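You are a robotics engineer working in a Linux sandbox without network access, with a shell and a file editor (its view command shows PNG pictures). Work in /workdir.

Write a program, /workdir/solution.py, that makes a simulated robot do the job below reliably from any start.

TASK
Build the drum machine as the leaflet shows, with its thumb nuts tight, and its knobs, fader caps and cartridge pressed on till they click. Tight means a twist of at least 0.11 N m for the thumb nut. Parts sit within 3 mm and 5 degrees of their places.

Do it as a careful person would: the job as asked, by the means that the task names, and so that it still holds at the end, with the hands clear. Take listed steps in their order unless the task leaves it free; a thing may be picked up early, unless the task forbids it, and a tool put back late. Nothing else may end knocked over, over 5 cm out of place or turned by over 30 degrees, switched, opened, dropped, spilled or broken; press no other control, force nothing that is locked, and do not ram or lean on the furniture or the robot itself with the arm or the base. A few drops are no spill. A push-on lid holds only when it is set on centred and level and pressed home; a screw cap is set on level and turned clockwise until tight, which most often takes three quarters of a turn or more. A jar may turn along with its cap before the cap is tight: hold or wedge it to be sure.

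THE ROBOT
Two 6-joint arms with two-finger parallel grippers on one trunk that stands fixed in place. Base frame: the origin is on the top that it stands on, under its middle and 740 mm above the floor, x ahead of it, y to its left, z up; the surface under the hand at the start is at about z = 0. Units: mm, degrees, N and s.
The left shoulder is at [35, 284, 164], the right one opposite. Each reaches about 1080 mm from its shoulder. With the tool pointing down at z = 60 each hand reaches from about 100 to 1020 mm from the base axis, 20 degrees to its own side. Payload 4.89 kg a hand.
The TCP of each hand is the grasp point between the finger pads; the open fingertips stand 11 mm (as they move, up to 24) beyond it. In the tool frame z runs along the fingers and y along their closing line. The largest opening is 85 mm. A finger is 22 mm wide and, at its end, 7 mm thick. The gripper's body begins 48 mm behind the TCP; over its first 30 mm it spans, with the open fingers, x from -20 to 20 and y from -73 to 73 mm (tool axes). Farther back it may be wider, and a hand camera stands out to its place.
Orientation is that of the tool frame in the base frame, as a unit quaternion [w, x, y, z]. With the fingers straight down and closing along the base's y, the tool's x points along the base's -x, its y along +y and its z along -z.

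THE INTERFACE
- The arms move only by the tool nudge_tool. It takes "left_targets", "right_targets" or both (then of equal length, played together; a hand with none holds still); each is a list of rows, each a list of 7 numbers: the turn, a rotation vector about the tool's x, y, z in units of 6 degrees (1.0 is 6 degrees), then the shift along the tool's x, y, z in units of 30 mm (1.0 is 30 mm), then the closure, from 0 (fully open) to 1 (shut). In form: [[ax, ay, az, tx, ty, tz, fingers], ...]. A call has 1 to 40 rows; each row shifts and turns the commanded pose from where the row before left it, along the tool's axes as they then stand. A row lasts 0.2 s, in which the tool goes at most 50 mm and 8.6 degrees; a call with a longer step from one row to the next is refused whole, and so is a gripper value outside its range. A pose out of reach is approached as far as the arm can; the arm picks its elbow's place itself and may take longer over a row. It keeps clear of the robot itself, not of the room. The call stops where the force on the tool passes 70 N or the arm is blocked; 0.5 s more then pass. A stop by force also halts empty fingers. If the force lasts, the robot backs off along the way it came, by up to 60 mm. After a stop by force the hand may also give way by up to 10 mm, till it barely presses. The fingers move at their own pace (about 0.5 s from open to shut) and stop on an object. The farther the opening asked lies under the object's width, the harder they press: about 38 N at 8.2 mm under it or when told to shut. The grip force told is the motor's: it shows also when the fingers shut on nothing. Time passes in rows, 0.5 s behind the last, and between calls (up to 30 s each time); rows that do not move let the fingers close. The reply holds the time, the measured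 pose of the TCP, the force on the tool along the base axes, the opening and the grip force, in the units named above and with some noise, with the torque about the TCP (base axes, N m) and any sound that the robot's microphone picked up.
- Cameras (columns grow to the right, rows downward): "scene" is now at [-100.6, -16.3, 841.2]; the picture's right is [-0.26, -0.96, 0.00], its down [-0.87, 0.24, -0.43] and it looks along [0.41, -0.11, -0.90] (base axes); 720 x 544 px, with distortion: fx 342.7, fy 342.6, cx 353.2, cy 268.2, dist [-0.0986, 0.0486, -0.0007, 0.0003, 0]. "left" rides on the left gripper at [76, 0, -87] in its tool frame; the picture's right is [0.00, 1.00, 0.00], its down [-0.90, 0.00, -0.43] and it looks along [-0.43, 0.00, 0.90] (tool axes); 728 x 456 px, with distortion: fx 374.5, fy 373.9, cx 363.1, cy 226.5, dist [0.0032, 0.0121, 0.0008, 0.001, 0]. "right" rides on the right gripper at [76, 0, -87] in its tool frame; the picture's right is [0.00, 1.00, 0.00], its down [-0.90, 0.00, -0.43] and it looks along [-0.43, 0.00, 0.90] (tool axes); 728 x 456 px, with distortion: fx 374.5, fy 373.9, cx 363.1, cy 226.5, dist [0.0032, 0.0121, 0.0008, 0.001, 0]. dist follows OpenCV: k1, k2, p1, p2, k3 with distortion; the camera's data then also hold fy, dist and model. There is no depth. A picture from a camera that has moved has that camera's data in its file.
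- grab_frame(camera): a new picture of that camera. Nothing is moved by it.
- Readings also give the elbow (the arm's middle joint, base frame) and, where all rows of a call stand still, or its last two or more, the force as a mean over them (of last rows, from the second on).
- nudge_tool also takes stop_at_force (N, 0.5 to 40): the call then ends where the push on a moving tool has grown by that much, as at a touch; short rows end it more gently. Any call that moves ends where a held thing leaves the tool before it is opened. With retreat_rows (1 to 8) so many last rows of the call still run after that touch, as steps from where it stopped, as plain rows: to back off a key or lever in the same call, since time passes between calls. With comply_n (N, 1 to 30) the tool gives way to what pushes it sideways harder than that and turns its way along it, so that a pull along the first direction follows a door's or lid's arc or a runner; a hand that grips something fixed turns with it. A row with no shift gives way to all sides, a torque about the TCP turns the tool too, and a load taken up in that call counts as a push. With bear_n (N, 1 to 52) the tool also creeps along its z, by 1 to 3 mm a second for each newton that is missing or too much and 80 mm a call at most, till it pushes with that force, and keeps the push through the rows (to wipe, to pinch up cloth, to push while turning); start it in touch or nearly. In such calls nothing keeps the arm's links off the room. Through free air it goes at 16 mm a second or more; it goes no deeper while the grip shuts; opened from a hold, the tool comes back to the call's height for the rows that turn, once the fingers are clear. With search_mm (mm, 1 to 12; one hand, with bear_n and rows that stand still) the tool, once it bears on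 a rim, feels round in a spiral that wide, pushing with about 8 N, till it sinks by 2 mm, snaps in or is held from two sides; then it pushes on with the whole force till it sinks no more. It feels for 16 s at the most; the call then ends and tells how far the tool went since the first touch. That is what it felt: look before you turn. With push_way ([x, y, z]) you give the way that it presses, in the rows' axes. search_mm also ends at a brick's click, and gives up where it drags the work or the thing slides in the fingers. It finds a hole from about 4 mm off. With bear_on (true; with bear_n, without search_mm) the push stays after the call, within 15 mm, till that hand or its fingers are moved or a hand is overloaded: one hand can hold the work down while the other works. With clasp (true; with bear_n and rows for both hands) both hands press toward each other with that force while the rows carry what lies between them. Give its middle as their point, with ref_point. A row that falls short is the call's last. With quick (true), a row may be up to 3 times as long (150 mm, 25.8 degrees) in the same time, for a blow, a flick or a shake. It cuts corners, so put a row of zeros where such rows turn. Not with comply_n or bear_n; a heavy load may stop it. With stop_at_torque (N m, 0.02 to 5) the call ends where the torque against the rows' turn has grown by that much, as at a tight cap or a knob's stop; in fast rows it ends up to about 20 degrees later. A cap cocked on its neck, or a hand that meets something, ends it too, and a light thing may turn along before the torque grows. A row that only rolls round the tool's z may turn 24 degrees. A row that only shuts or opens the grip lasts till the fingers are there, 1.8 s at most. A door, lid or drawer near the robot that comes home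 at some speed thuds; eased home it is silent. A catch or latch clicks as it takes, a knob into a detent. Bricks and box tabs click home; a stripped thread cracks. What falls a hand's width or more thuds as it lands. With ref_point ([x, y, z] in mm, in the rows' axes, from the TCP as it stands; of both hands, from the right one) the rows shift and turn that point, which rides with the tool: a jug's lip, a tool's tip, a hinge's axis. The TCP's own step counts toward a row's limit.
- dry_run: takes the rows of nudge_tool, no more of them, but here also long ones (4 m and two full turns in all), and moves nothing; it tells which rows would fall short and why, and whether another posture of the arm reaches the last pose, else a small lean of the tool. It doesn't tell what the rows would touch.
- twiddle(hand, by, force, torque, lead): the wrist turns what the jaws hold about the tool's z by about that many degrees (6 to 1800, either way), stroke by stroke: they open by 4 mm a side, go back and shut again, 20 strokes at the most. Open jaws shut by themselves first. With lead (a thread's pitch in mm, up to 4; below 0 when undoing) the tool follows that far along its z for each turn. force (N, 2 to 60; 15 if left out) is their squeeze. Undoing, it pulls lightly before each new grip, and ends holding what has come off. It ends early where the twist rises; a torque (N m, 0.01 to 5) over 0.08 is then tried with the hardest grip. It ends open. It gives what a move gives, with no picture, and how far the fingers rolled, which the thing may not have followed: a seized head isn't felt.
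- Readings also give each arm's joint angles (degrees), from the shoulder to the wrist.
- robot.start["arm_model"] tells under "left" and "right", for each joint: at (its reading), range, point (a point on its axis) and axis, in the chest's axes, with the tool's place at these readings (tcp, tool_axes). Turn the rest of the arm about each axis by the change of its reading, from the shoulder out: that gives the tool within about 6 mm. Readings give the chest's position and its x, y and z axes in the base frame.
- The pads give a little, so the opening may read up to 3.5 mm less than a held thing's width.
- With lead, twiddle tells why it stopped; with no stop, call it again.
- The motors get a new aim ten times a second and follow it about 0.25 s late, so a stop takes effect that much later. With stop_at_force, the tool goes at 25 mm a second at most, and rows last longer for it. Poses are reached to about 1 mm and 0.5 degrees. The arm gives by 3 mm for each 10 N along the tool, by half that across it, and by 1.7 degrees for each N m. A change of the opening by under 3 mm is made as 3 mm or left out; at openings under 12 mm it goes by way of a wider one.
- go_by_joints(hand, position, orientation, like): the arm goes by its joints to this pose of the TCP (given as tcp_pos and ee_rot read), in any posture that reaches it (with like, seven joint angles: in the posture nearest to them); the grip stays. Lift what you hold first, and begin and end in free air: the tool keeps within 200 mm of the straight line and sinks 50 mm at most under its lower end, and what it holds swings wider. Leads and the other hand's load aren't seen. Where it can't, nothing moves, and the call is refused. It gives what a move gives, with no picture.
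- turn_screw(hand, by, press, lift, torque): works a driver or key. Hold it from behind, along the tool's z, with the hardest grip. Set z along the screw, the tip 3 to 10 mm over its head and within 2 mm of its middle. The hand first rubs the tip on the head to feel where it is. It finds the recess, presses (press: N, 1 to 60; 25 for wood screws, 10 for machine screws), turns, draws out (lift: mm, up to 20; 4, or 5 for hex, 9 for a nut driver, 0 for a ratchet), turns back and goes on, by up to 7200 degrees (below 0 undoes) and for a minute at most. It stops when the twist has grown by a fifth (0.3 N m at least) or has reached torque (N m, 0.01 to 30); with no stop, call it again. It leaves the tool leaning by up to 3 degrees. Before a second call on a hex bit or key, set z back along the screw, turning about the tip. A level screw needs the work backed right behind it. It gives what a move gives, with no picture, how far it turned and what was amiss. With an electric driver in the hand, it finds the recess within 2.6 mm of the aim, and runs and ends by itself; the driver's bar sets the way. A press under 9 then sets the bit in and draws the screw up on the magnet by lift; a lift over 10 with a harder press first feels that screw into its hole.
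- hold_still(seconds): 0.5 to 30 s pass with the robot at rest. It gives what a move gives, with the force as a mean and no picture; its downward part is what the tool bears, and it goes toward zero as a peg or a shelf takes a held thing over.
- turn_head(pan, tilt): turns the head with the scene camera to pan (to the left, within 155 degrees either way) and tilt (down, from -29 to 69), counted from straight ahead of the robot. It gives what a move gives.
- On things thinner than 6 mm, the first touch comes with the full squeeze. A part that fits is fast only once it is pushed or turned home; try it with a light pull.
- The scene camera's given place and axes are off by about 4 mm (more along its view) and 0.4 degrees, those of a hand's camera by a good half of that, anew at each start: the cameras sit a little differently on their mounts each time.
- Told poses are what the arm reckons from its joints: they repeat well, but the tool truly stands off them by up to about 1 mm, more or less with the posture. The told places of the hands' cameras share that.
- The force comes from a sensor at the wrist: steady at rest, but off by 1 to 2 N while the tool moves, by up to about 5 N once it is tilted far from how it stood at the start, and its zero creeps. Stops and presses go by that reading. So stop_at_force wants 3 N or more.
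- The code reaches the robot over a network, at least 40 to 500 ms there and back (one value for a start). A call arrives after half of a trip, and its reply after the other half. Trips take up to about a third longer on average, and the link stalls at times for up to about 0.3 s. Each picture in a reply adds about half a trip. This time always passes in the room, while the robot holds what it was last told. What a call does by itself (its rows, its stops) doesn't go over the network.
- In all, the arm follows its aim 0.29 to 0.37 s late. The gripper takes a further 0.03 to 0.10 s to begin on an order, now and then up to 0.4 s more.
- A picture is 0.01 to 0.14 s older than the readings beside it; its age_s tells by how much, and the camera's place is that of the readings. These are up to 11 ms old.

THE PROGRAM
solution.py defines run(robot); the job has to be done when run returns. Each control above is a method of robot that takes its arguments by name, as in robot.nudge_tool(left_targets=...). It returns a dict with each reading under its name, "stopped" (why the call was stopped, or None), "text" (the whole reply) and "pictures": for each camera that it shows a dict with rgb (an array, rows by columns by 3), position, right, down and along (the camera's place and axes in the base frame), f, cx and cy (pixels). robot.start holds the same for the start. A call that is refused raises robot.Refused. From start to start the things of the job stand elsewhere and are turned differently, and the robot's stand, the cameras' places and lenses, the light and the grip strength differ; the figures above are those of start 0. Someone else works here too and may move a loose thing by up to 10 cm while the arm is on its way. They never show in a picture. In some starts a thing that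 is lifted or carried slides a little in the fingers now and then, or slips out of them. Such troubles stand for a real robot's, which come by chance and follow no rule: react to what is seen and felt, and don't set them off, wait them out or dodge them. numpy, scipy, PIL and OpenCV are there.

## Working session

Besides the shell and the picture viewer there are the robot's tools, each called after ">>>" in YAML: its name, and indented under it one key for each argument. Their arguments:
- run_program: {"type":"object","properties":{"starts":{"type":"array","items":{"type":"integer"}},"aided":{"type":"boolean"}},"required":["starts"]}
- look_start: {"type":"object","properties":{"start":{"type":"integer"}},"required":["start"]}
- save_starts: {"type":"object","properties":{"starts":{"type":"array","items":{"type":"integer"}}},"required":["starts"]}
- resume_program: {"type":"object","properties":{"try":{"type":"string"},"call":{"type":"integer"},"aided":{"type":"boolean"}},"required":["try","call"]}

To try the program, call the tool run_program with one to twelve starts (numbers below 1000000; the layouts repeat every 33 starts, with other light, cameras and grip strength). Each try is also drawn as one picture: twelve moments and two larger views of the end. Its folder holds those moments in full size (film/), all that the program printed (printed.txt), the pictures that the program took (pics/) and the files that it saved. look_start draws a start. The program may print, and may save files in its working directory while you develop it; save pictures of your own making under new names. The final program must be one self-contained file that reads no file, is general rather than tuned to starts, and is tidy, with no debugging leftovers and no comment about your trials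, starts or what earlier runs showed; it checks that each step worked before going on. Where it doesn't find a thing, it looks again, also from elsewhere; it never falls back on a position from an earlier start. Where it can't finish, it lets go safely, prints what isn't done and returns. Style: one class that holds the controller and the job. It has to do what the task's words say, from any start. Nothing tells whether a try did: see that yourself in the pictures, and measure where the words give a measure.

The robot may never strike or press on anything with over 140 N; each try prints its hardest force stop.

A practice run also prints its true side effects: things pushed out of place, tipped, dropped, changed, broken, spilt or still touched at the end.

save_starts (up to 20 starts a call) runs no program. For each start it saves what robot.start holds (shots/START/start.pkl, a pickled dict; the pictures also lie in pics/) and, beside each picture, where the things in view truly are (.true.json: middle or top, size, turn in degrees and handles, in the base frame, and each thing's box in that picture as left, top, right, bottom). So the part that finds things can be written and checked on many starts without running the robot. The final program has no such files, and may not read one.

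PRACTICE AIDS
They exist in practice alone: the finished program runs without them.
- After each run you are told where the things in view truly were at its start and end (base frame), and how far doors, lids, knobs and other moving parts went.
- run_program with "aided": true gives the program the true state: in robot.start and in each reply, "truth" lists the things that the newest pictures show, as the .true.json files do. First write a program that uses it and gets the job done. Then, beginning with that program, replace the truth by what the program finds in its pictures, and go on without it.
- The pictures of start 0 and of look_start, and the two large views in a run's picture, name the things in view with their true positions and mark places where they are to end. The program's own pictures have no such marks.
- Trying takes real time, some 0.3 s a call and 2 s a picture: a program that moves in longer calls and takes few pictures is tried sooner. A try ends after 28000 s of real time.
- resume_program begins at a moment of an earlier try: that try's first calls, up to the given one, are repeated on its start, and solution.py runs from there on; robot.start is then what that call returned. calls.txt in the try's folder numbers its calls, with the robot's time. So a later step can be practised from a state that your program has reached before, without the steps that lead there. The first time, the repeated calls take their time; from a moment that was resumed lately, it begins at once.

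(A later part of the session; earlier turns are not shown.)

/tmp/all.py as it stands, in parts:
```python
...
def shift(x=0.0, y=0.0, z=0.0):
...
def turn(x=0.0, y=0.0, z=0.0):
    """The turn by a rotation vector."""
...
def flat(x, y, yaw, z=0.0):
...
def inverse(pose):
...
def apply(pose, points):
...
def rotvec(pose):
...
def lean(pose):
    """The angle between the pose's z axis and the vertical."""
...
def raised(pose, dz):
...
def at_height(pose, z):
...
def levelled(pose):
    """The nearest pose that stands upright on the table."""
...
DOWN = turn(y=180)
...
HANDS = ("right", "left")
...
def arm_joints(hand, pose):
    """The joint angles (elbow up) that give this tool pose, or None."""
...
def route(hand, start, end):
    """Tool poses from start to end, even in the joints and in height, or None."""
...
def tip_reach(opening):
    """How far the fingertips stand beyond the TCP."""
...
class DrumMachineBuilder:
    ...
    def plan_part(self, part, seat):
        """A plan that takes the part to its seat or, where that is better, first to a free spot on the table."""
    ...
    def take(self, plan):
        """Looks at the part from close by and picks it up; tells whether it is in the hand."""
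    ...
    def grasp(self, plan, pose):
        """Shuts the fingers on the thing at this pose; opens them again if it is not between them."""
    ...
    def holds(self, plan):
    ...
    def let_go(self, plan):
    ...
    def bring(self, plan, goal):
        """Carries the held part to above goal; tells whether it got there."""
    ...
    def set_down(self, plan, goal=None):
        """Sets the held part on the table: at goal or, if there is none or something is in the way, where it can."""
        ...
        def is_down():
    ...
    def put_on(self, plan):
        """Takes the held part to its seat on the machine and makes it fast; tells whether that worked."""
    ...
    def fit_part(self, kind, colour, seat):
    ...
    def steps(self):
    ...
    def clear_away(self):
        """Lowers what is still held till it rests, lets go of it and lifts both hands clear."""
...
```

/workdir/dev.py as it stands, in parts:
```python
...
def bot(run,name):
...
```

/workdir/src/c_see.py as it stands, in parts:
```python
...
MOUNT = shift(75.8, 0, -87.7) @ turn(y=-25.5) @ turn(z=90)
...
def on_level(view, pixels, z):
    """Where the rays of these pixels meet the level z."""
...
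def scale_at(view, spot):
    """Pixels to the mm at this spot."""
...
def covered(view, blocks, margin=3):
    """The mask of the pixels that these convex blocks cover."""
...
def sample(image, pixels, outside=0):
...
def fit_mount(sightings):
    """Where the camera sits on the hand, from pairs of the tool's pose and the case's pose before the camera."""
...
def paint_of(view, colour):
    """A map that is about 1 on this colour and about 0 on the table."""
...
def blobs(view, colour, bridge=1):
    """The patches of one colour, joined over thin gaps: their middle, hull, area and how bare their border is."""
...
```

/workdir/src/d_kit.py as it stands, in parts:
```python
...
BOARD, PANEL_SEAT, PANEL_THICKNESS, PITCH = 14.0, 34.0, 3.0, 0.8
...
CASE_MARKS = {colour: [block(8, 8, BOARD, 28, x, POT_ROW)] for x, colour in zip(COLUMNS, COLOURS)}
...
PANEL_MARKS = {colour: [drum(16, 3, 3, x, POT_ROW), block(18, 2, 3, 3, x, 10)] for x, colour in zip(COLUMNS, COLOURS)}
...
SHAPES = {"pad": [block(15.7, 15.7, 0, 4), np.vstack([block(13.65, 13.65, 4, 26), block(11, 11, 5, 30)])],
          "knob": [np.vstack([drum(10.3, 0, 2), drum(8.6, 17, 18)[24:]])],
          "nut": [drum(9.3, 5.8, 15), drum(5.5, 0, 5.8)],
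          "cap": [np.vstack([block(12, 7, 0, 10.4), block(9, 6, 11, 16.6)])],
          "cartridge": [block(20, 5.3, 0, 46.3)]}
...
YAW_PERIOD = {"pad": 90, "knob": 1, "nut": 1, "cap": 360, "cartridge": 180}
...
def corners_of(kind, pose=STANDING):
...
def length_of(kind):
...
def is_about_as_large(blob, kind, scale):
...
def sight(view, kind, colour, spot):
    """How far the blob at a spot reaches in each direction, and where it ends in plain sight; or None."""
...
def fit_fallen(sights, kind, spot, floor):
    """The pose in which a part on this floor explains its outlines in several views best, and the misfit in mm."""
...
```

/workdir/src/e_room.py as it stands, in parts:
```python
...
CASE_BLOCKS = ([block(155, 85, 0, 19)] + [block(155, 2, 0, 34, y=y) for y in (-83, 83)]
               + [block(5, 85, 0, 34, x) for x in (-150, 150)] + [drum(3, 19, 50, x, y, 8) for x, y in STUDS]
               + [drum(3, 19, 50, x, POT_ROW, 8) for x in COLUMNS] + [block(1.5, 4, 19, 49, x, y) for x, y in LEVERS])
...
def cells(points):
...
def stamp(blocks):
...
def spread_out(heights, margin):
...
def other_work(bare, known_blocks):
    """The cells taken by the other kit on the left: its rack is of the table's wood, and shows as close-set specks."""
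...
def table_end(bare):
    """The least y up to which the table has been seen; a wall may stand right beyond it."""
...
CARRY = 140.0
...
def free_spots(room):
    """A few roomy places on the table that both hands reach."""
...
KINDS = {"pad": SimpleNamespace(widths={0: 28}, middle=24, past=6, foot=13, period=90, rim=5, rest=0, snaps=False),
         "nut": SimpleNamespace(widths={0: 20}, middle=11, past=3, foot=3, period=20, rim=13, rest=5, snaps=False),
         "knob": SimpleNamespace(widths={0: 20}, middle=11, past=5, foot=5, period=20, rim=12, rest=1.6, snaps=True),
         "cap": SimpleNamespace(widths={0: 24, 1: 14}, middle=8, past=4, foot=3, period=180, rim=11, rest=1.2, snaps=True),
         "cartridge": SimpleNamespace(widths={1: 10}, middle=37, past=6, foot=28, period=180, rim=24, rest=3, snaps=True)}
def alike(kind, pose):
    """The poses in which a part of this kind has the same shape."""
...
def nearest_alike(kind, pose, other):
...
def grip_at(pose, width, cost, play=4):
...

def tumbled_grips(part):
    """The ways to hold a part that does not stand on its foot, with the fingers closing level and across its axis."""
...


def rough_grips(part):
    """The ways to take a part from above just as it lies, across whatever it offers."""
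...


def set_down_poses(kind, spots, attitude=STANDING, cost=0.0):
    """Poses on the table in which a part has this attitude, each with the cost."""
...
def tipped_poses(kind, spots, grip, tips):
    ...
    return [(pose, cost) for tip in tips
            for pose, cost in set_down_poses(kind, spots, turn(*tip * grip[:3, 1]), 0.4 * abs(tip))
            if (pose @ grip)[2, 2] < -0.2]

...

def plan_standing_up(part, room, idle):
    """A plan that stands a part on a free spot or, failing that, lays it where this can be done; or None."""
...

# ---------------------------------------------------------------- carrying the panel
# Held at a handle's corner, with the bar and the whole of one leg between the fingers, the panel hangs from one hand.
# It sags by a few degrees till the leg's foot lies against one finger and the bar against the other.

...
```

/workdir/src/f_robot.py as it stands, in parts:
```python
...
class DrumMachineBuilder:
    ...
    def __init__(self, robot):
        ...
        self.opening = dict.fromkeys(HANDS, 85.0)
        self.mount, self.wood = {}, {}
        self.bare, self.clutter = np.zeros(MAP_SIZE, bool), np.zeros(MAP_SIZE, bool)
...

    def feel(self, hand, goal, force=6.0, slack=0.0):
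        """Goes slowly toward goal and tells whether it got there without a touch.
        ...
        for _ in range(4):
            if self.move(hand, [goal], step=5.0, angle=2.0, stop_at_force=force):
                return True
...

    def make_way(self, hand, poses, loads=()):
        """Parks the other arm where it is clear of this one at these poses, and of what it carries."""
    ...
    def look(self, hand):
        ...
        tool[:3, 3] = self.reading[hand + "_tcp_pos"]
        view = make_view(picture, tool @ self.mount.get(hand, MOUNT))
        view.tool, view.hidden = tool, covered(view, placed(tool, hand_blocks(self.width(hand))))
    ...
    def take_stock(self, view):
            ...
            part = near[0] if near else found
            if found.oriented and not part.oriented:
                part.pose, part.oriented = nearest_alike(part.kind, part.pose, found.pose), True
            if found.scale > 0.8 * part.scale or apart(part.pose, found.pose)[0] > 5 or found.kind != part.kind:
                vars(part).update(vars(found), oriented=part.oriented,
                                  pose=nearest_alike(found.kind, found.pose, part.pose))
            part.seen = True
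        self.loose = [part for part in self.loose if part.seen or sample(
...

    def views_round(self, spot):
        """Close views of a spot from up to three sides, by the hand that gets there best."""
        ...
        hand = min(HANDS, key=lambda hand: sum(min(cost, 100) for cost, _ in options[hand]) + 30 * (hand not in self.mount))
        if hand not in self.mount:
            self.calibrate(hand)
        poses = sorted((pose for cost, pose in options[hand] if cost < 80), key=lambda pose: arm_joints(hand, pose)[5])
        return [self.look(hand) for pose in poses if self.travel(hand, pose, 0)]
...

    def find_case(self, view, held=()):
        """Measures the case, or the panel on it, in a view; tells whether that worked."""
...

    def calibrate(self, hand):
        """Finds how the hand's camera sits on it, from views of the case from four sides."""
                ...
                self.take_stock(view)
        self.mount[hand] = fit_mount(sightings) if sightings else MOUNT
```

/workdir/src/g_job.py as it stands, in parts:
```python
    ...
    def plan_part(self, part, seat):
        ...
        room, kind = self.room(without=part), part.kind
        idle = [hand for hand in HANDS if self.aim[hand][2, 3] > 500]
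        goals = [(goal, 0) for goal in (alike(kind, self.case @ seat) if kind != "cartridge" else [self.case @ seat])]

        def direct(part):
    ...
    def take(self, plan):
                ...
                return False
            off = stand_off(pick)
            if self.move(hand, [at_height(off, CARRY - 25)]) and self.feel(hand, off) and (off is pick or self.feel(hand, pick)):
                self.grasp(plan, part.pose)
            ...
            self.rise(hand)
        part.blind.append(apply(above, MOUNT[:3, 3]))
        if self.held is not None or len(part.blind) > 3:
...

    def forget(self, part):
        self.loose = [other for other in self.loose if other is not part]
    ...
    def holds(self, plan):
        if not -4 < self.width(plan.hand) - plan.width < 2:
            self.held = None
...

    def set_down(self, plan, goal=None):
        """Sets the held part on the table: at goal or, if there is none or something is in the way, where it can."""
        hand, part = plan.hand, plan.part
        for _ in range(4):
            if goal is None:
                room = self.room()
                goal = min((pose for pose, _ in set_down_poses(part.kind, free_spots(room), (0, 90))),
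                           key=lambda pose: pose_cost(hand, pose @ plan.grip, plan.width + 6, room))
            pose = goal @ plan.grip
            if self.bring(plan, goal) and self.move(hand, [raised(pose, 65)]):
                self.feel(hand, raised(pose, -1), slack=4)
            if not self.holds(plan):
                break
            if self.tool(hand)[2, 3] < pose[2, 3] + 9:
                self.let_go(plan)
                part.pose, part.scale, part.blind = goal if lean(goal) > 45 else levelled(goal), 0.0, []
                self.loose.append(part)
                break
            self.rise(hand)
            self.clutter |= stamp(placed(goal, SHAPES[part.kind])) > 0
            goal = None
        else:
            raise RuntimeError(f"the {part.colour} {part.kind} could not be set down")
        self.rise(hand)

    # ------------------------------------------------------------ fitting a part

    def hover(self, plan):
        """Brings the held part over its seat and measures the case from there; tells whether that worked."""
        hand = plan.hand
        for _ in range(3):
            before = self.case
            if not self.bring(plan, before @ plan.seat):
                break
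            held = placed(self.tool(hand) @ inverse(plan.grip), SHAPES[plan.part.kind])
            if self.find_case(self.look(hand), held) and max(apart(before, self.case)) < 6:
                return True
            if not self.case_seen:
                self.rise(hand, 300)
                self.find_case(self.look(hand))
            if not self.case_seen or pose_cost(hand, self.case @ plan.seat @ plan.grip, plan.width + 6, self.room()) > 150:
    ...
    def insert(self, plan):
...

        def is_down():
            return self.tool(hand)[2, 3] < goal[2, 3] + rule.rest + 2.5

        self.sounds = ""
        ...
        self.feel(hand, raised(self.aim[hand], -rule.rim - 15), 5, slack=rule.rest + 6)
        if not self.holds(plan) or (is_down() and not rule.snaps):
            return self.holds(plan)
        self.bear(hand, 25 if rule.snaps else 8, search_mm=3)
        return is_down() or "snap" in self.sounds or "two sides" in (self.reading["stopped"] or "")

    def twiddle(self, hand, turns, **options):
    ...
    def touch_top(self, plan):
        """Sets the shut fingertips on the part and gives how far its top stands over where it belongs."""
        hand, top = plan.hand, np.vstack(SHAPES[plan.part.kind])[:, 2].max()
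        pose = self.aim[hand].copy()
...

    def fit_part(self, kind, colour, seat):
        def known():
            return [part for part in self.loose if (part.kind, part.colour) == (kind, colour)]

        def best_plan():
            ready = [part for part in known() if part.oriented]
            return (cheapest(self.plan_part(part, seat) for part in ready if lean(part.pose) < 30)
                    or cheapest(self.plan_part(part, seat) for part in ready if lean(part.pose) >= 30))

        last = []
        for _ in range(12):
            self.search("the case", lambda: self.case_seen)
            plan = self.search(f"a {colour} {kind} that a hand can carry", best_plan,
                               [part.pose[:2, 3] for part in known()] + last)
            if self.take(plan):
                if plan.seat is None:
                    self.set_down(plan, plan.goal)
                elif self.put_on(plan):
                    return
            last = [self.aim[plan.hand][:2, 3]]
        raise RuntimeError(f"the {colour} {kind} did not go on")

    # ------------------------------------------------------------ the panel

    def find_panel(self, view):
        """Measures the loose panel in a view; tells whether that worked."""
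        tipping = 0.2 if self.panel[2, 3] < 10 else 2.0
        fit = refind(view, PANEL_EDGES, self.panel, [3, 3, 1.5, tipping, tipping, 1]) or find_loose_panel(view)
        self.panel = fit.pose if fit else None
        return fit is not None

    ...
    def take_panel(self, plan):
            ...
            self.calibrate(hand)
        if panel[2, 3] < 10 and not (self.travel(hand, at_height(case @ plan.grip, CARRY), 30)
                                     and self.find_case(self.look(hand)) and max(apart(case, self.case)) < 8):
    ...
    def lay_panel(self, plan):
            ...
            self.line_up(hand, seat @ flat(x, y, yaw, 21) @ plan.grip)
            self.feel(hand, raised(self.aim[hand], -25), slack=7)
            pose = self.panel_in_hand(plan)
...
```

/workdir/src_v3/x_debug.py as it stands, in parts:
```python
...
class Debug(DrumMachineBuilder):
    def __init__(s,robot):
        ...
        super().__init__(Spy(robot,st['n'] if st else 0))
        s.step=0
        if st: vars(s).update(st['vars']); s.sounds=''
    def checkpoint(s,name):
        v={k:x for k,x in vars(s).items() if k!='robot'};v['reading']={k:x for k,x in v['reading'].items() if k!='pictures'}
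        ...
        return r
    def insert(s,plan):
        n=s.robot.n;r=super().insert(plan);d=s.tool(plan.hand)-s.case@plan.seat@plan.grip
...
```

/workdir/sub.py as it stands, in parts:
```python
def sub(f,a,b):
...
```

```bash
cd /workdir && cat > s1.py <<'E'
from sub import *
sub('e','0.4 * abs(tip))\n','0.4 * (abs(tip) % 90))\n')
between('e','def plan_standing_up','\n\n# ---------------------------------------------------------------- carrying the panel','''def with_onward_costs(kind, goals, room, extra):
    """The goals, at which a part does not stand yet, with the cost of taking it there to stand it up."""
    def onward(pose):
        return min((pose_cost(hand, pose @ grip.pose, grip.width + 12, room)
                    for grip in tumbled_grips(kind, pose, (-15, 15)) for hand in HANDS
                    if grip.pose[2, 2] < 0 < grip.pose[2, 0]), default=0)

    return [(pose, cost + extra + onward(pose)) for pose, cost in goals]


def plan_standing_up(part, room, idle):
    """A plan that stands a part on a free spot or, failing that, lays it on its side or at least in the open; or None."""
    kind, spots = part.kind, free_spots(room)
    if part.pose[2, 2] > 0.96:
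        grips, plan = [], plan_carry(part, upright_grips(kind), set_down_poses(kind, spots), room, idle)
    else:
        grips = tumbled_grips(kind, part.pose)
        plan = cheapest(plan_carry(part, [grip], tipped_poses(kind, spots, grip.pose, (0, -10, 10, -20, 20)), room, idle)
                        for grip in grips)
    if plan is not None and plan.cost < 30:
        return plan
    for grip in grips:
        goals = with_onward_costs(kind, tipped_poses(kind, spots[:2], grip.pose, (-90, 90, -105, 105)), room, 20)
        plan = cheapest([plan, plan_carry(part, [grip], goals, room, idle)])
    if plan is not None and plan.cost < 60:
        return plan
    goals = with_onward_costs(kind, set_down_poses(kind, spots[:2], shift(*-part.pose[:3, 3]) @ part.pose), room, 30)
    return cheapest([plan, plan_carry(part, rough_grips(part), goals, room, idle)])
''')
between('e','def tumbled_grips','def rough_grips','''def tumbled_grips(kind, pose, slants=(0, -15, 15, -25, 25)):
    """The ways to hold a part that does not stand on its foot, with the fingers closing level and across its axis."""
    floor, level = corners_of(kind, pose)[:, 2].min(), np.degrees(np.arctan2(-pose[2, 0], pose[2, 1]))
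    grips = []
    for yaw in level + np.arange(0, 360, 60) if YAW_PERIOD[kind] == 1 else range(0, 360, 90):
        frame = flat(0, 0, yaw + 90, max(11, KINDS[kind].middle - 6)) @ DOWN
        x, y, z, height = (pose @ frame)[2]
        width = round(np.ptp(corners_of(kind) @ frame[:3, 1]))
        for slant in slants if abs(y) < 0.4 else ():
            tool = frame @ turn(y=np.degrees(np.arctan2(-x, -z)) + slant)
            angle = np.radians(lean(pose @ tool))
            past = min(5.0, (height - floor - 2 - 11 * np.sin(angle)) / np.cos(angle))
            grips.append(grip_at(tool @ shift(z=past - tip_reach(width)), width, 0.2 * abs(slant) + 30 * abs(y), 6))
    return grips


''')
# ---- robot
sub('f','''    def feel(self, hand, goal, force=6.0, slack=0.0):''','''    def feel(self, hand, goal, force=6.0, slack=0.0, step=5.0):''')
sub('f','self.move(hand, [goal], step=5.0, angle=2.0','self.move(hand, [goal], step=step, angle=2.0')
sub('f','''            if found.oriented and not part.oriented:
                part.pose, part.oriented = nearest_alike(part.kind, part.pose, found.pose), True
''','')
sub('f','''                vars(part).update(vars(found), oriented=part.oriented,
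                                  pose=nearest_alike(found.kind, found.pose, part.pose))
''','''                vars(part).update(vars(found), pose=nearest_alike(found.kind, found.pose, part.pose))
''')
between('f','    def views_round','    def find_case','''    def lookouts(self, near):
        """Places to look from: first over the points in near, then all the others, the nearer ones first."""
        def distance(place):
            return min((np.linalg.norm(apply(flat(*place[1:]), [110, 0, 0])[:2] - point) for point in near), default=0)

        close = [("left" if y > 100 else "right", np.clip(x - 110, 250, 400), y, 0) for x, y in near]
        for hand, x, y, yaw in close + sorted(SEARCH + SURVEY, key=distance):
            yield hand, x, max(y, table_end(self.bare) + 150), yaw

    def search(self, find, near=()):
        """Looks from one place after another till find() gives something; gives that, or None."""
        for place in self.lookouts(near):
            found = find()
            if found:
                return found
            self.scout(*place)
        return find()

    def locate_case(self):
        if not self.search(lambda: self.case_seen):
            raise RuntimeError("the case was not found")

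''')
between('f','    def calibrate',None,open('src/f_robot.py').read().split('    def calibrate')[1].join(['    def calibrate',''])+'''
    # ------------------------------------------------------------ looking for a part that has fallen

    def without_known(self, view, colour):
        """The view with all that is known to have this colour hidden."""
        blocks = [corners for part in self.loose if part.colour == colour for corners in placed(part.pose, SHAPES[part.kind])]
        blocks += [corners for part in self.fitted if part.colour == colour
                   for corners in placed(self.case @ part.pose, SHAPES[part.kind])]
        blocks += [] if self.panel is None else placed(self.panel, PANEL_MARKS.get(colour, []))
        blocks += [] if self.panel_on else placed(self.case, CASE_MARKS.get(colour, []))
        view.hidden |= covered(view, blocks)
        board = covered(view, placed(self.case, CASE_BLOCKS[:1]), 0) & (paint_of(view, "green") > 0.42)
        if colour == "green" and not self.panel_on and board.any():
            view.hidden |= board & (view.light < np.median(view.light[board]) + 0.25)
        return view

    def floor_at(self, spot):
        """The height of the table, the board or the panel under a spot; None off the table and by the other kit."""
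        tops = [(self.case, PANEL_SEAT + PANEL_THICKNESS if self.panel_on else BOARD), (self.panel, PANEL_THICKNESS)]
        for pose, top in tops:
            if pose is not None and (np.abs(apply(inverse(pose), spot)[:2]) < (150, 85)).all():
                return top
        open_table = (spread_out(self.bare.astype(np.uint8), 24) > 0) & ~self.clutter
        return 0.0 if sample(open_table, cells([spot])).item() > 0.5 else None

    def odd_spots(self, view, kind, colour):
        """Where a view shows patches that could be a part of this kind and that nothing known explains."""
        spots = []
        for blob in blobs(self.without_known(view, colour), colour, 3):
            on_machine, on_table = (on_level(view, blob.middle, z)[0] for z in (45, 9))
            spot = on_machine if (self.floor_at(on_machine) or 0) > PANEL_THICKNESS else on_table
            floor = self.floor_at(spot)
            if floor is not None and (floor or blob.bare > 0.15) and is_about_as_large(blob, kind, scale_at(view, spot)):
                spots.append(spot)
        return spots

    def views_round(self, spot):
        """Close views of a spot from up to three sides, by the hand that gets there best."""
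        room = self.room()

        def best_pose(hand, side):
            poses = [(flat(*spot[:2], side + swing, z) @ shift(-135) @ turn(z=slant) @ shift(76) @ DOWN,
                      0.3 * (abs(swing) + z - CARRY))
                     for swing, slant, z in itertools.product((0, -30, 30), (-70, -35, 35, 70), (CARRY, 230))]
            return min(((min(100, cost + pose_cost(hand, pose, 0, room)), pose) for pose, cost in poses),
                       key=lambda pair: pair[0])

        options = {hand: [best_pose(hand, side) for side in (0, 120, 240)] for hand in HANDS}
        hand = min(HANDS, key=lambda hand: sum(cost for cost, _ in options[hand]))
        poses = sorted((pose for cost, pose in options[hand] if cost < 80), key=lambda pose: arm_joints(hand, pose)[5])
        return [self.look(hand) for pose in poses if self.travel(hand, pose, 0)]

    def inspect(self, kind, colour, spot):
        """The part at a spot, however it lies, as measured from several sides; or None."""
        sights = [sight(self.without_known(view, colour), kind, colour, spot) for view in self.views_round(spot)]
        sights = [seen for seen in sights if seen is not None]
        if len(sights) < 2:
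            return None
        pose, misfit = fit_fallen(sights, kind, spot, self.floor_at(spot))
        floor, low = self.floor_at(corners_of(kind, pose).mean(0)), corners_of(kind, pose)[:, 2].min()
        if floor is None or not -6 < low - floor < 20 or misfit > 0.2 + 0.05 * length_of(kind):
            return None
        return SimpleNamespace(kind=kind, colour=colour, pose=pose, scale=0.0, blind=[])

    def find_fallen(self, kind, colour, point):
        """A part of this kind that is not among the known ones, sought first near a point; or None."""
        tried = []
        for hand, x, y, yaw in self.lookouts([point]):
            if not self.travel(hand, flat(x, y, yaw, 330) @ DOWN, 0):
                continue
            view = self.look(hand)
            self.find_case(view)
            for spot in sorted(self.odd_spots(view, kind, colour), key=lambda spot: np.linalg.norm(spot[:2] - point)):
                if all(np.linalg.norm(spot[:2] - other[:2]) > 15 for other in tried):
                    tried.append(spot)
                    part = self.inspect(kind, colour, spot)
                    if part is not None:
                        return part
        return None
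''')
# ---- job
sub('g','''        idle = [hand for hand in HANDS if self.aim[hand][2, 3] > 500]
        goals = [(goal, 0) for goal in (alike(kind, self.case @ seat) if kind != "cartridge" else [self.case @ seat])]
''','''        goals, idle = [(goal, 0) for goal in alike(kind, self.case @ seat)], self.parked()
''')
sub('f','    def make_way(','''    def parked(self):
        return [hand for hand in HANDS if self.aim[hand][2, 3] > 500]

    def make_way(''')
sub('g','''        if hand not in self.mount:
            self.calibrate(hand)
        before,''','''        before,''')
sub('g','''        if hand not in self.mount:
            self.calibrate(hand)
        if panel[2, 3]''','''        if panel[2, 3]''')
between('g','''            off = stand_off(pick)
''','''        part.blind.append''','''            self.pick_up(plan)
''')
sub('g','    def forget(','''    def pick_up(self, plan):
        """Goes down to the part from above it and lifts it, unless it is fast on the machine."""
        hand, pick = plan.hand, plan.part.pose @ plan.grip
        off = stand_off(pick)
        if self.move(hand, [at_height(off, CARRY - 25)]) and self.feel(hand, off) and (off is pick or self.feel(hand, pick)):
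            on_machine = (self.floor_at(plan.part.pose[:3, 3]) or 0) > PANEL_THICKNESS
            if self.grasp(plan, plan.part.pose) and on_machine and not self.feel(hand, raised(self.aim[hand], 10), 4):
                self.let_go(plan)
        if off is not pick:
            self.move(hand, [at_height(off, self.aim[hand][2, 3] + 20)], step=10.0)
        self.rise(hand)

    def forget(''')
sub('g','if not -4 < self.width','if not -plan.play < self.width')
between('g','    def set_down','    # ------------------------------------------------------------ fitting a part','''    def set_down(self, plan, goal=None):
        """Sets the held part on the table, at goal or else where it can; tells whether it was not lost on the way."""
        hand, part = plan.hand, plan.part
        for _ in range(4):
            if goal is None:
                room = self.room()
                goal = min((pose for pose, _ in tipped_poses(part.kind, free_spots(room), plan.grip, (0, -90, 90, 180))),
                           key=lambda pose: pose_cost(hand, pose @ plan.grip, plan.width + 6, room))
            pose = goal @ plan.grip
            if self.bring(plan, goal) and self.move(hand, [raised(pose, 65)]):
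                self.feel(hand, raised(pose, -1), slack=4)
            held, down = self.holds(plan), self.tool(hand)[2, 3] < pose[2, 3] + 9
            if held and down:
                self.let_go(plan)
                part.pose, part.scale, part.blind = goal if lean(goal) > 45 else levelled(goal), 0.0, []
                self.loose.append(part)
            self.rise(hand)
            if down or not held:
                return held
            self.clutter |= stamp(placed(goal, SHAPES[part.kind])) > 0
            goal = None
        raise RuntimeError(f"the {part.colour} {part.kind} could not be set down")

    def recover(self, kind, colour, point):
        """Finds a part that has gone astray near a point and stands it on the table; tells whether that worked."""
        for _ in range(8):
            part = self.find_fallen(kind, colour, point)
            if part is None:
                break
            if part.pose[2, 2] > 0.9 and corners_of(kind, part.pose)[:, 2].min() < 4 and self.floor_at(part.pose[:3, 3]) == 0:
                part.pose = levelled(part.pose)
                self.loose.append(part)
                return True
            plan = plan_standing_up(part, self.room(), self.parked())
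            if plan is None:
                break
            pick = part.pose @ plan.grip
            if self.travel(plan.hand, at_height(stand_off(pick), CARRY), plan.width + 12, [pick]):
                self.pick_up(plan)
            if self.held is not None:
                self.set_down(plan, plan.goal)
                self.forget(part)
            point = self.aim[plan.hand][:2, 3]
        return False

''')
sub('g','''        def is_down():
            return self.tool(hand)[2, 3] < goal[2, 3] + rule.rest + 2.5
''','''        def height():
            return self.tool(hand)[2, 3] - goal[2, 3] - rule.rest
''')
sub('g','(is_down() and not rule.snaps)','(height() < 2.5 and not rule.snaps)')
sub('g','''        return is_down() or "snap" in self.sounds or "two sides" in (self.reading["stopped"] or "")
''','''        sank = "snap" in self.sounds or "two sides" in (self.reading["stopped"] or "")
        return self.holds(plan) and (sank or height() < (7 if plan.part.kind == "pad" else 2.5))
''')
sub('g','np.vstack(SHAPES[plan.part.kind])[:, 2].max()','length_of(plan.part.kind)')
between('g','    def fit_part','    # ------------------------------------------------------------ the panel','''    def fit_part(self, kind, colour, seat):
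        def known():
            return [part for part in self.loose if (part.kind, part.colour) == (kind, colour)]

        def best_plan():
            return (cheapest(self.plan_part(part, seat) for part in known() if lean(part.pose) < 30)
                    or cheapest(self.plan_part(part, seat) for part in known() if lean(part.pose) >= 30))

        last, vain_searches = [], 0
        for _ in range(14):
            self.locate_case()
            plan = self.search(best_plan, [part.pose[:2, 3] for part in known()] + last)
            if plan is None:
                vain_searches += 1
                for part in known():
                    self.forget(part)
                if vain_searches > 2 or not self.recover(kind, colour, (last or [self.case[:2, 3]])[0]):
                    raise RuntimeError(f"no {colour} {kind} was found that a hand can carry")
                continue
            taken = self.take(plan)
            if taken and plan.seat is not None and self.put_on(plan):
                return
            astray = taken and (plan.seat is not None or not self.set_down(plan, plan.goal))
            last = [self.aim[plan.hand][:2, 3]]
            if astray:
                self.forget(plan.part)
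                self.recover(kind, colour, last[0])
        raise RuntimeError(f"the {colour} {kind} did not go on")

''')
sub('g','''            self.search("the case", lambda: self.case_seen)
            plan = self.search("the panel, where a hand can carry it,", best_plan)
''','''            self.locate_case()
            plan = self.search(best_plan)
            if plan is None:
                raise RuntimeError("the panel was not found where a hand can carry it")
''')
sub('g','''        self.search("the case", lambda: self.case_seen)
        self.clutter = other_work(self.bare, self.blocks())
''','''        self.locate_case()
        self.clutter = other_work(self.bare, self.blocks())
        for hand in HANDS[::-1]:
            self.calibrate(hand)
''')
sub('g','self.feel(hand, raised(self.aim[hand], -25), slack=7)','self.feel(hand, raised(self.aim[hand], -25), slack=7, step=2.0)')
sub('f','self.mount, self.wood = {}, {}','self.mount, self.wood = dict.fromkeys(HANDS, MOUNT), {}')
sub('f','self.mount.get(hand, MOUNT)','self.mount[hand]')
sub('f','''        self.mount[hand] = fit_mount(sightings) if sightings else MOUNT
''','''        if sightings:
            self.mount[hand] = fit_mount(sightings)
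''')
sub('x',"s.step=0\n","s.step=0;s.rec=0\n")
sub('x',"s.sounds=''\n","s.sounds='';s.mount={h:s.mount.get(h,MOUNT) for h in HANDS}\n")
sub('x','    def insert(s,plan):','''    def inspect(s,kind,colour,spot):
        n=s.robot.n;p=super().inspect(kind,colour,spot);T=[(t['centre'],t['tilt']) for t in s.robot.last.get('truth',[]) if kind in t['name'] and np.hypot(*np.subtract(t['centre'],spot)[:2])<25]
        log('  !inspect #%d-%d'%(n,s.robot.n),colour,kind,spot,p and (corners_of(kind,p.pose).mean(0),'tilt %.0f low %.1f'%(np.degrees(np.arccos(p.pose[2,2])),corners_of(kind,p.pose)[:,2].min())),T);return p
    def recover(s,*a):
        s.rec+=1;r=super().recover(*a);s.rec-=1;log('  !recover #%d'%s.robot.n,r,'t=%.0f cpu=%.0f'%(s.reading['clock'],time.process_time()));return r
    def pick_up(s,plan):
        super().pick_up(plan)
        if s.rec: log('  !pick_up #%d'%s.robot.n,plan.hand,s.held is not None,'w',s.width(plan.hand),plan.width,'cost %.0f'%plan.cost,'lean %.0f -> %.0f'%(lean(plan.part.pose@plan.grip),lean(plan.goal@plan.grip)),'goal tilt %.0f'%np.degrees(np.arccos(plan.goal[2,2])))
    def insert(s,plan):''')
E
python3 s1.py && ./build.sh && cat > s1.py <<'E'
from dev import *
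import os
# cap plans with the new planner
for run in ('033_start22','033_start25','032_start14','033_start13'):
    b=bot(run,'18')
    for p in b.loose:
        if p.kind=='cap':
            t=time.time();pl=plan_standing_up(p,b.room(p),[]);print(run,pl.hand,round(pl.cost,1),pl.width,round(lean(p.pose@pl.grip)),round(lean(pl.goal@pl.grip)),round(lean(pl.goal)),'%.1fs'%(time.time()-t))
    os.system(f"grep 'take.*cap.*RELAY' runs/{run}/log.txt|cut -c1-200")
b=bot('033_start22','10')
for kind in KINDS:
  for att in (turn(x=90),turn(y=90),turn(x=180),turn(x=48),turn(x=135)):
    for xy in ((330,50),):
        pose=set_down_poses(kind,[xy],att)[1][0];p=SimpleNamespace(kind=kind,pose=pose,blind=[]);b.loose=[]
        t=time.time();pl=plan_standing_up(p,b.room(),[]);print(kind,rotvec(att).round(),pl and (pl.hand,round(pl.cost),pl.width,round(lean(p.pose@pl.grip)),round(lean(pl.goal@pl.grip)),round(np.degrees(np.arccos(pl.goal[2,2])))),'%.1fs'%(time.time()-t))
E
python3 s1.py
```

```text
 take #462 black cap left [ 157.1 -201.4    7.    90.    -0.    91. ] cost 6 RELAY [ 333.3   63.2   21.1   -0.    65.  -150. ] tool [   0.  -25. -179.]
 take #494 black cap left [ 459.2 -332.5    7.    90.    -0.  -142.4] cost 14 RELAY [311.6  63.   21.4   0.   65.  -30. ] tool [  0.  -15.  -52.4]
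 take #415 black cap left [561.3  63.2   7.   90.    0.  -88.2] cost 5 RELAY [278.7  14.8  21.1  -0.   65.   30. ] tool [  0.  -25.    1.8]
 take #452 black cap right [ 434.2 -419.2    7.    90.    -0.    17.9] cost 10 RELAY [381.3  20.8  21.1  -0.   65.  150. ] tool [  0.  -25.  107.9]
 take #407 black cap left [ 490.9 -370.8    7.    90.    -0.  -119.5] cost 5 RELAY [416.7  -7.2  21.1  -0.   65.   30. ] tool [  0.  -25.  -29.5]
 take #439 black cap left [387.   70.5   7.   90.    0.  124.8] cost 7 RELAY [340.8  51.3  21.1   0.   65.  -60. ] tool [   0.   -25.  -145.2]
 take #434 black cap left [308.3 -27.4   7.   90.   -0.   98.9] cost 7 RELAY [ 311.3  -10.8   21.1   -0.    65.  -150. ] tool [   0.   -25.  -171.1]
 take #466 black cap right [ 432.3 -549.6    7.    90.     0.   -78.4] cost 11 RELAY [258.4  51.   21.4  -0.   65.  150. ] tool [  0.  -15.   11.6]
 take #475 black cap right [ 354.4 -570.1    7.    90.     0.   -95.7] cost 20 RELAY [274.  -53.   26.2   0.   -0.   90. ] tool [ 0.  -0.  -5.7]
 take #486 black cap right [274. -42.   7.  90.   0.   0.] cost 7 RELAY [258.4  51.   21.4  -0.   65.  150. ] tool [  0. -15.  90.]
033_start22 left 15.9 24 15 65 10 1.1s
033_start22 left 6.3 24 25 65 0 1.4s
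033_start25 left 5.0 24 25 65 0 1.5s
033_start25 right 6.2 24 25 65 0 0.8s
032_start14 left 5.0 24 25 65 0 1.6s
032_start14 left 7.5 24 25 65 0 1.3s
033_start13 right 7.1 24 15 65 10 0.8s
033_start13 right 6.4 24 25 65 0 1.5s
pad [90.  0.  0.] ('right', 4, 31, 15, 75, 0) 1.6s
pad [ 0. 90.  0.] ('right', 5, 31, 15, 75, 0) 1.4s
pad [180.   0.   0.] ('right', 25, 31, 25, 65, 90) 5.0s
pad [48.  0.  0.] ('right', 0, 31, 0, 48, 0) 2.8s
pad [135.   0.   0.] ('right', 20, 31, 0, 45, 90) 3.1s
nut [90.  0.  0.] ('right', 8, 19, 0, 70, 20) 1.4s
nut [ 0. 90.  0.] ('left', 9, 19, 25, 55, 10) 1.7s
nut [180.   0.   0.] ('right', 25, 19, 25, 65, 90) 7.1s
nut [48.  0.  0.] ('right', 3, 19, 15, 33, 0) 3.3s
nut [135.   0.   0.] ('left', 24, 19, 15, 30, 90) 3.6s
knob [90.  0.  0.] ('right', 7, 21, 15, 65, 10) 1.7s
knob [ 0. 90.  0.] ('right', 9, 21, 15, 65, 10) 1.7s
knob [180.   0.   0.] ('right', 25, 21, 25, 65, 90) 6.9s
knob [48.  0.  0.] ('right', 3, 21, 15, 33, 0) 3.1s
knob [135.   0.   0.] ('left', 23, 21, 15, 30, 90) 3.2s
cap [90.  0.  0.] ('right', 7, 24, 15, 65, 10) 1.2s
cap [ 0. 90.  0.] ('right', 9, 14, 15, 65, 10) 1.5s
cap [180.   0.   0.] ('right', 25, 14, 25, 65, 90) 4.7s
cap [48.  0.  0.] ('right', 3, 24, 0, 48, 0) 3.1s
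cap [135.   0.   0.] ('right', 25, 24, 25, 20, 90) 3.4s
cartridge [90.  0.  0.] ('right', 4, 40, 15, 75, 0) 1.2s
cartridge [ 0. 90.  0.] ('right', 5, 11, 15, 75, 0) 1.2s
cartridge [180.   0.   0.] ('right', 23, 11, 15, 75, 90) 4.8s
cartridge [48.  0.  0.] ('right', 0, 40, 0, 48, 0) 2.5s
cartridge [135.   0.   0.] ('left', 27, 40, 0, 30, 105) 3.6s
```

```bash
cd /workdir && python3 - <<'E'
from sub import *
sub('e','0.4 * (abs(tip) % 90))\n','0.03 * (abs(tip) % 90) ** 2)\n')
E
cat > e8.py <<'E'

class Dropper(Debug):
    def bring(s,plan,goal):
        h=plan.hand
        if s.armed and not s.rec and s.holds(plan):
            s.armed=False;rng=s.rng;end=at_height(goal@plan.grip,CARRY);u=rng.choice([0,rng.uniform(.2,.9),1],p=[.3,.35,.35])
            way=route(h,s.aim[h],end);T=s.aim[h] if u==0 else end if u==1 else way[int(u*len(way))]
            if s.travel(h,T):
                room=s.room()
                for _ in range(20):
                    D=at_height(T,rng.uniform(100,140))@turn(*rng.uniform(-1,1,2)*rng.choice([1,25,35]),0)
                    if pose_cost(h,raised(D,-10),40,room)<10: s.move(h,[D]);break
                s.grip(h,plan.width+10);s.grip(h,0);s.move(h,[T]);log('  !DROP #%d'%s.robot.n,plan.part.colour,plan.part.kind,float(u),tsix(s.aim[h]))
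                s.checkpoint('d%02d'%s.step)
        return super().bring(plan,goal)
def script(s):
    s.__class__=Dropper;s.rng=np.random.default_rng(int(abs(s.reading['left_joint angles'][0])*100)%1000+SEED)
    for name,f in s.steps():
        s.armed=s.rng.random()<(PD if name!='cartridge' else 1)
        try: f()
        except RuntimeError as e:
            log('  !STOPPED',e)
            if s.held is not None or name=='panel': break
    s.clear_away()
PD=.5;SEED=0
E
./build.sh dev - 99 e8.py
```

```text
(no output)
```

>>> run_program:
  starts: [3,29,30,31]
  aided: true

```text
start 3: the program ran to its end; ended at 3420 s after 1241 calls; force stops 0; side effects: none; picture: runs/035_start3/film.png
truly, at the start (base frame, mm): drum machine case middle [313.0, -100.0, 25.0], turned -90.0 degrees; red pad middle [83.0, 139.0, 15.0], turned -63.0 degrees; red pad middle [290.0, 144.0, 15.0], turned -115.0 degrees; yellow pad middle [291.0, 201.0, 15.0], turned -86.0 degrees; yellow pad middle [377.0, 152.0, 15.0], turned -50.0 degrees; green pad middle [148.0, 217.0, 15.0], turned 28.0 degrees; green pad middle [244.0, 312.0, 15.0], turned 70.0 degrees; blue pad middle [456.0, 300.0, 15.0], turned -104.0 degrees; blue pad middle [531.0, 155.0, 15.0], turned 169.0 degrees; top panel middle [267.0, -469.0, 18.0], turned -105.0 degrees; thumb nut middle [493.0, -53.0, 8.0], turned 119.0 degrees; thumb nut middle [577.0, 231.0, 8.0], turned 163.0 degrees; thumb nut middle [219.0, 174.0, 8.0], turned -37.0 degrees; thumb nut middle [154.0, 136.0, 8.0], turned 99.0 degrees; red knob middle [474.0, 111.0, 9.0], turned 49.0 degrees; yellow knob middle [180.0, -76.0, 9.0], turned 121.0 degrees
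truly, at the end (base frame, mm): drum machine case middle [310.0, -101.0, 25.0], turned -90.0 degrees; red pad middle [298.0, -9.0, 29.0], turned -90.0 degrees; red pad middle [254.0, -9.0, 29.0], turned -90.0 degrees; yellow pad middle [298.0, -53.0, 29.0], turned -90.0 degrees; yellow pad middle [254.0, -53.0, 29.0], turned -89.0 degrees; green pad middle [299.0, -97.0, 29.0], turned 1.0 degrees; green pad middle [255.0, -97.0, 29.0], turned -90.0 degrees; blue pad middle [299.0, -141.0, 29.0], turned -89.0 degrees; blue pad middle [255.0, -141.0, 29.0], turned -180.0 degrees; top panel middle [310.0, -101.0, 52.0], turned -89.0 degrees; thumb nut middle [240.0, -231.0, 44.0], turned 57.0 degrees; thumb nut middle [239.0, 29.0, 44.0], turned 60.0 degrees; thumb nut middle [380.0, -231.0, 44.0], turned -123.0 degrees; thumb nut middle [379.0, 29.0, 44.0], turned 75.0 degrees; red knob middle [359.0, -9.0, 47.0], turned 71.0 degrees; yellow knob middle [359.0, -53.0, 47.0], turned 72.0 degrees

start 29: the program ran to its end; ended at 3003 s after 1052 calls; force stops 0; side effects: none; picture: runs/035_start29/film.png
truly, at the start (base frame, mm): drum machine case middle [323.0, -212.0, 25.0], turned -94.0 degrees; red pad middle [540.0, 109.0, 15.0], turned 24.0 degrees; red pad middle [311.0, 93.0, 15.0], turned -70.0 degrees; yellow pad middle [402.0, -10.0, 15.0], turned 105.0 degrees; yellow pad middle [443.0, 177.0, 15.0], turned -36.0 degrees; green pad middle [97.0, 117.0, 15.0], turned -18.0 degrees; green pad middle [334.0, 30.0, 15.0], turned -21.0 degrees; blue pad middle [150.0, -185.0, 15.0], turned 152.0 degrees; blue pad middle [488.0, -66.0, 15.0], turned 120.0 degrees; top panel middle [399.0, -599.0, 18.0], turned -9.0 degrees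; thumb nut middle [396.0, 123.0, 8.0], turned -45.0 degrees; thumb nut middle [241.0, 17.0, 8.0], turned -134.0 degrees; thumb nut middle [178.0, 88.0, 8.0], turned 43.0 degrees; thumb nut middle [270.0, 162.0, 8.0], turned -161.0 degrees; red knob middle [478.0, -164.0, 9.0], turned -134.0 degrees; yellow knob middle [538.0, 187.0, 9.0], turned 91.0 degrees
truly, at the end (base frame, mm): drum machine case middle [320.0, -212.0, 25.0], turned -93.0 degrees; red pad middle [272.0, -117.0, 29.0], turned -94.0 degrees; red pad middle [316.0, -119.0, 29.0], turned -93.0 degrees; yellow pad middle [269.0, -161.0, 29.0], turned 86.0 degrees; yellow pad middle [313.0, -164.0, 29.0], turned -93.0 degrees; green pad middle [309.0, -207.0, 29.0], turned -93.0 degrees; green pad middle [266.0, -205.0, 29.0], turned -3.0 degrees; blue pad middle [264.0, -249.0, 29.0], turned 177.0 degrees; blue pad middle [308.0, -251.0, 29.0], turned 87.0 degrees; top panel middle [320.0, -211.0, 52.0], turned -93.0 degrees; thumb nut middle [243.0, -338.0, 44.0], turned -107.0 degrees; thumb nut middle [382.0, -346.0, 44.0], turned 51.0 degrees; thumb nut middle [258.0, -78.0, 44.0], turned 69.0 degrees; thumb nut middle [398.0, -87.0, 44.0], turned 88.0 degrees; red knob middle [376.0, -123.0, 47.0], turned -72.0 degrees; yellow knob middle [373.0, -167.0, 47.0], turned 78.0 degrees

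start 30: the program ran to its end; ended at 3039 s after 935 calls; force stops 0; side effects: none; picture: runs/035_start30/film.png
truly, at the start (base frame, mm): drum machine case middle [313.0, -300.0, 25.0], turned -90.0 degrees; red pad middle [333.0, -69.0, 15.0], turned -19.0 degrees; red pad middle [413.0, -78.0, 15.0], turned -118.0 degrees; yellow pad middle [27.0, -123.0, 15.0], turned -64.0 degrees; yellow pad middle [576.0, 82.0, 15.0], turned -123.0 degrees; green pad middle [456.0, -195.0, 15.0], turned -43.0 degrees; green pad middle [355.0, 10.0, 15.0], turned 136.0 degrees; blue pad middle [161.0, 138.0, 15.0], turned 88.0 degrees; top panel middle [378.0, -713.0, 18.0], turned -35.0 degrees; thumb nut middle [282.0, 60.0, 8.0], turned 140.0 degrees; thumb nut middle [149.0, -203.0, 8.0], turned -43.0 degrees; thumb nut middle [429.0, 11.0, 8.0], turned 105.0 degrees; thumb nut middle [377.0, 71.0, 8.0], turned 24.0 degrees; red knob middle [465.0, -134.0, 9.0], turned 3.0 degrees; yellow knob middle [167.0, -149.0, 9.0], turned -54.0 degrees; green knob middle [535.0, -54.0, 9.0], turned -141.0 degrees
truly, at the end (base frame, mm): drum machine case middle [309.0, -300.0, 25.0], turned -89.0 degrees; red pad middle [297.0, -208.0, 29.0], turned -179.0 degrees; red pad middle [253.0, -209.0, 29.0], turned -89.0 degrees; yellow pad middle [253.0, -253.0, 29.0], turned -89.0 degrees; yellow pad middle [297.0, -253.0, 29.0], turned -179.0 degrees; green pad middle [254.0, -297.0, 29.0], turned -89.0 degrees; green pad middle [298.0, -297.0, 29.0], turned 91.0 degrees; blue pad middle [254.0, -341.0, 29.0], turned 91.0 degrees; blue pad middle [298.0, -340.0, 29.0], turned 0.0 degrees; top panel middle [308.0, -300.0, 52.0], turned -89.0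 degrees; thumb nut middle [378.0, -170.0, 44.0], turned 73.0 degrees; thumb nut middle [238.0, -171.0, 44.0], turned -57.0 degrees; thumb nut middle [240.0, -431.0, 44.0], turned 43.0 degrees; thumb nut middle [380.0, -430.0, 44.0], turned -160.0 degrees; red knob middle [358.0, -208.0, 47.0], turned 37.0 degrees; yellow knob middle [358.0, -252.0, 47.0], turned -85.0 degrees

start 31: the program ran to its end; ended at 3006 s after 1092 calls; force stops 0; side effects: none; picture: runs/035_start31/film.png
truly, at the start (base frame, mm): drum machine case middle [328.0, -193.0, 25.0], turned -92.0 degrees; red pad middle [226.0, 177.0, 15.0], turned 70.0 degrees; red pad middle [130.0, -118.0, 15.0], turned 136.0 degrees; yellow pad middle [472.0, 44.0, 15.0], turned 7.0 degrees; yellow pad middle [523.0, 108.0, 15.0], turned -79.0 degrees; green pad middle [352.0, 75.0, 15.0], turned -148.0 degrees; green pad middle [477.0, -135.0, 15.0], turned -64.0 degrees; blue pad middle [248.0, 85.0, 15.0], turned -40.0 degrees; blue pad middle [502.0, -45.0, 15.0], turned 15.0 degrees; top panel middle [304.0, -574.0, 18.0], turned 177.0 degrees; thumb nut middle [445.0, 107.0, 8.0], turned 32.0 degrees; thumb nut middle [302.0, 89.0, 8.0], turned 101.0 degrees; thumb nut middle [426.0, 232.0, 8.0], turned -66.0 degrees; thumb nut middle [193.0, 68.0, 8.0], turned -104.0 degrees; red knob middle [24.0, 71.0, 9.0], turned -15.0 degrees; yellow knob middle [397.0, 2.0, 9.0], turned -24.0 degrees
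truly, at the end (base frame, mm): drum machine case middle [326.0, -193.0, 25.0], turned -91.0 degrees; red pad middle [274.0, -100.0, 29.0], turned 87.0 degrees; red pad middle [318.0, -101.0, 29.0], turned 89.0 degrees; yellow pad middle [273.0, -143.0, 29.0], turned 89.0 degrees; yellow pad middle [317.0, -145.0, 29.0], turned -91.0 degrees; green pad middle [315.0, -189.0, 29.0], turned 179.0 degrees; green pad middle [271.0, -187.0, 29.0], turned -91.0 degrees; blue pad middle [270.0, -232.0, 29.0], turned -91.0 degrees; blue pad middle [314.0, -233.0, 29.0], turned -1.0 degrees; top panel middle [327.0, -193.0, 52.0], turned -91.0 degrees; thumb nut middle [399.0, -65.0, 44.0], turned -13.0 degrees; thumb nut middle [253.0, -321.0, 44.0], turned 34.0 degrees; thumb nut middle [259.0, -61.0, 44.0], turned -80.0 degrees; thumb nut middle [393.0, -325.0, 44.0], turned -148.0 degrees; red knob middle [378.0, -102.0, 47.0], turned 14.0 degrees; yellow knob middle [377.0, -146.0, 47.0], turned -35.0 degrees
```

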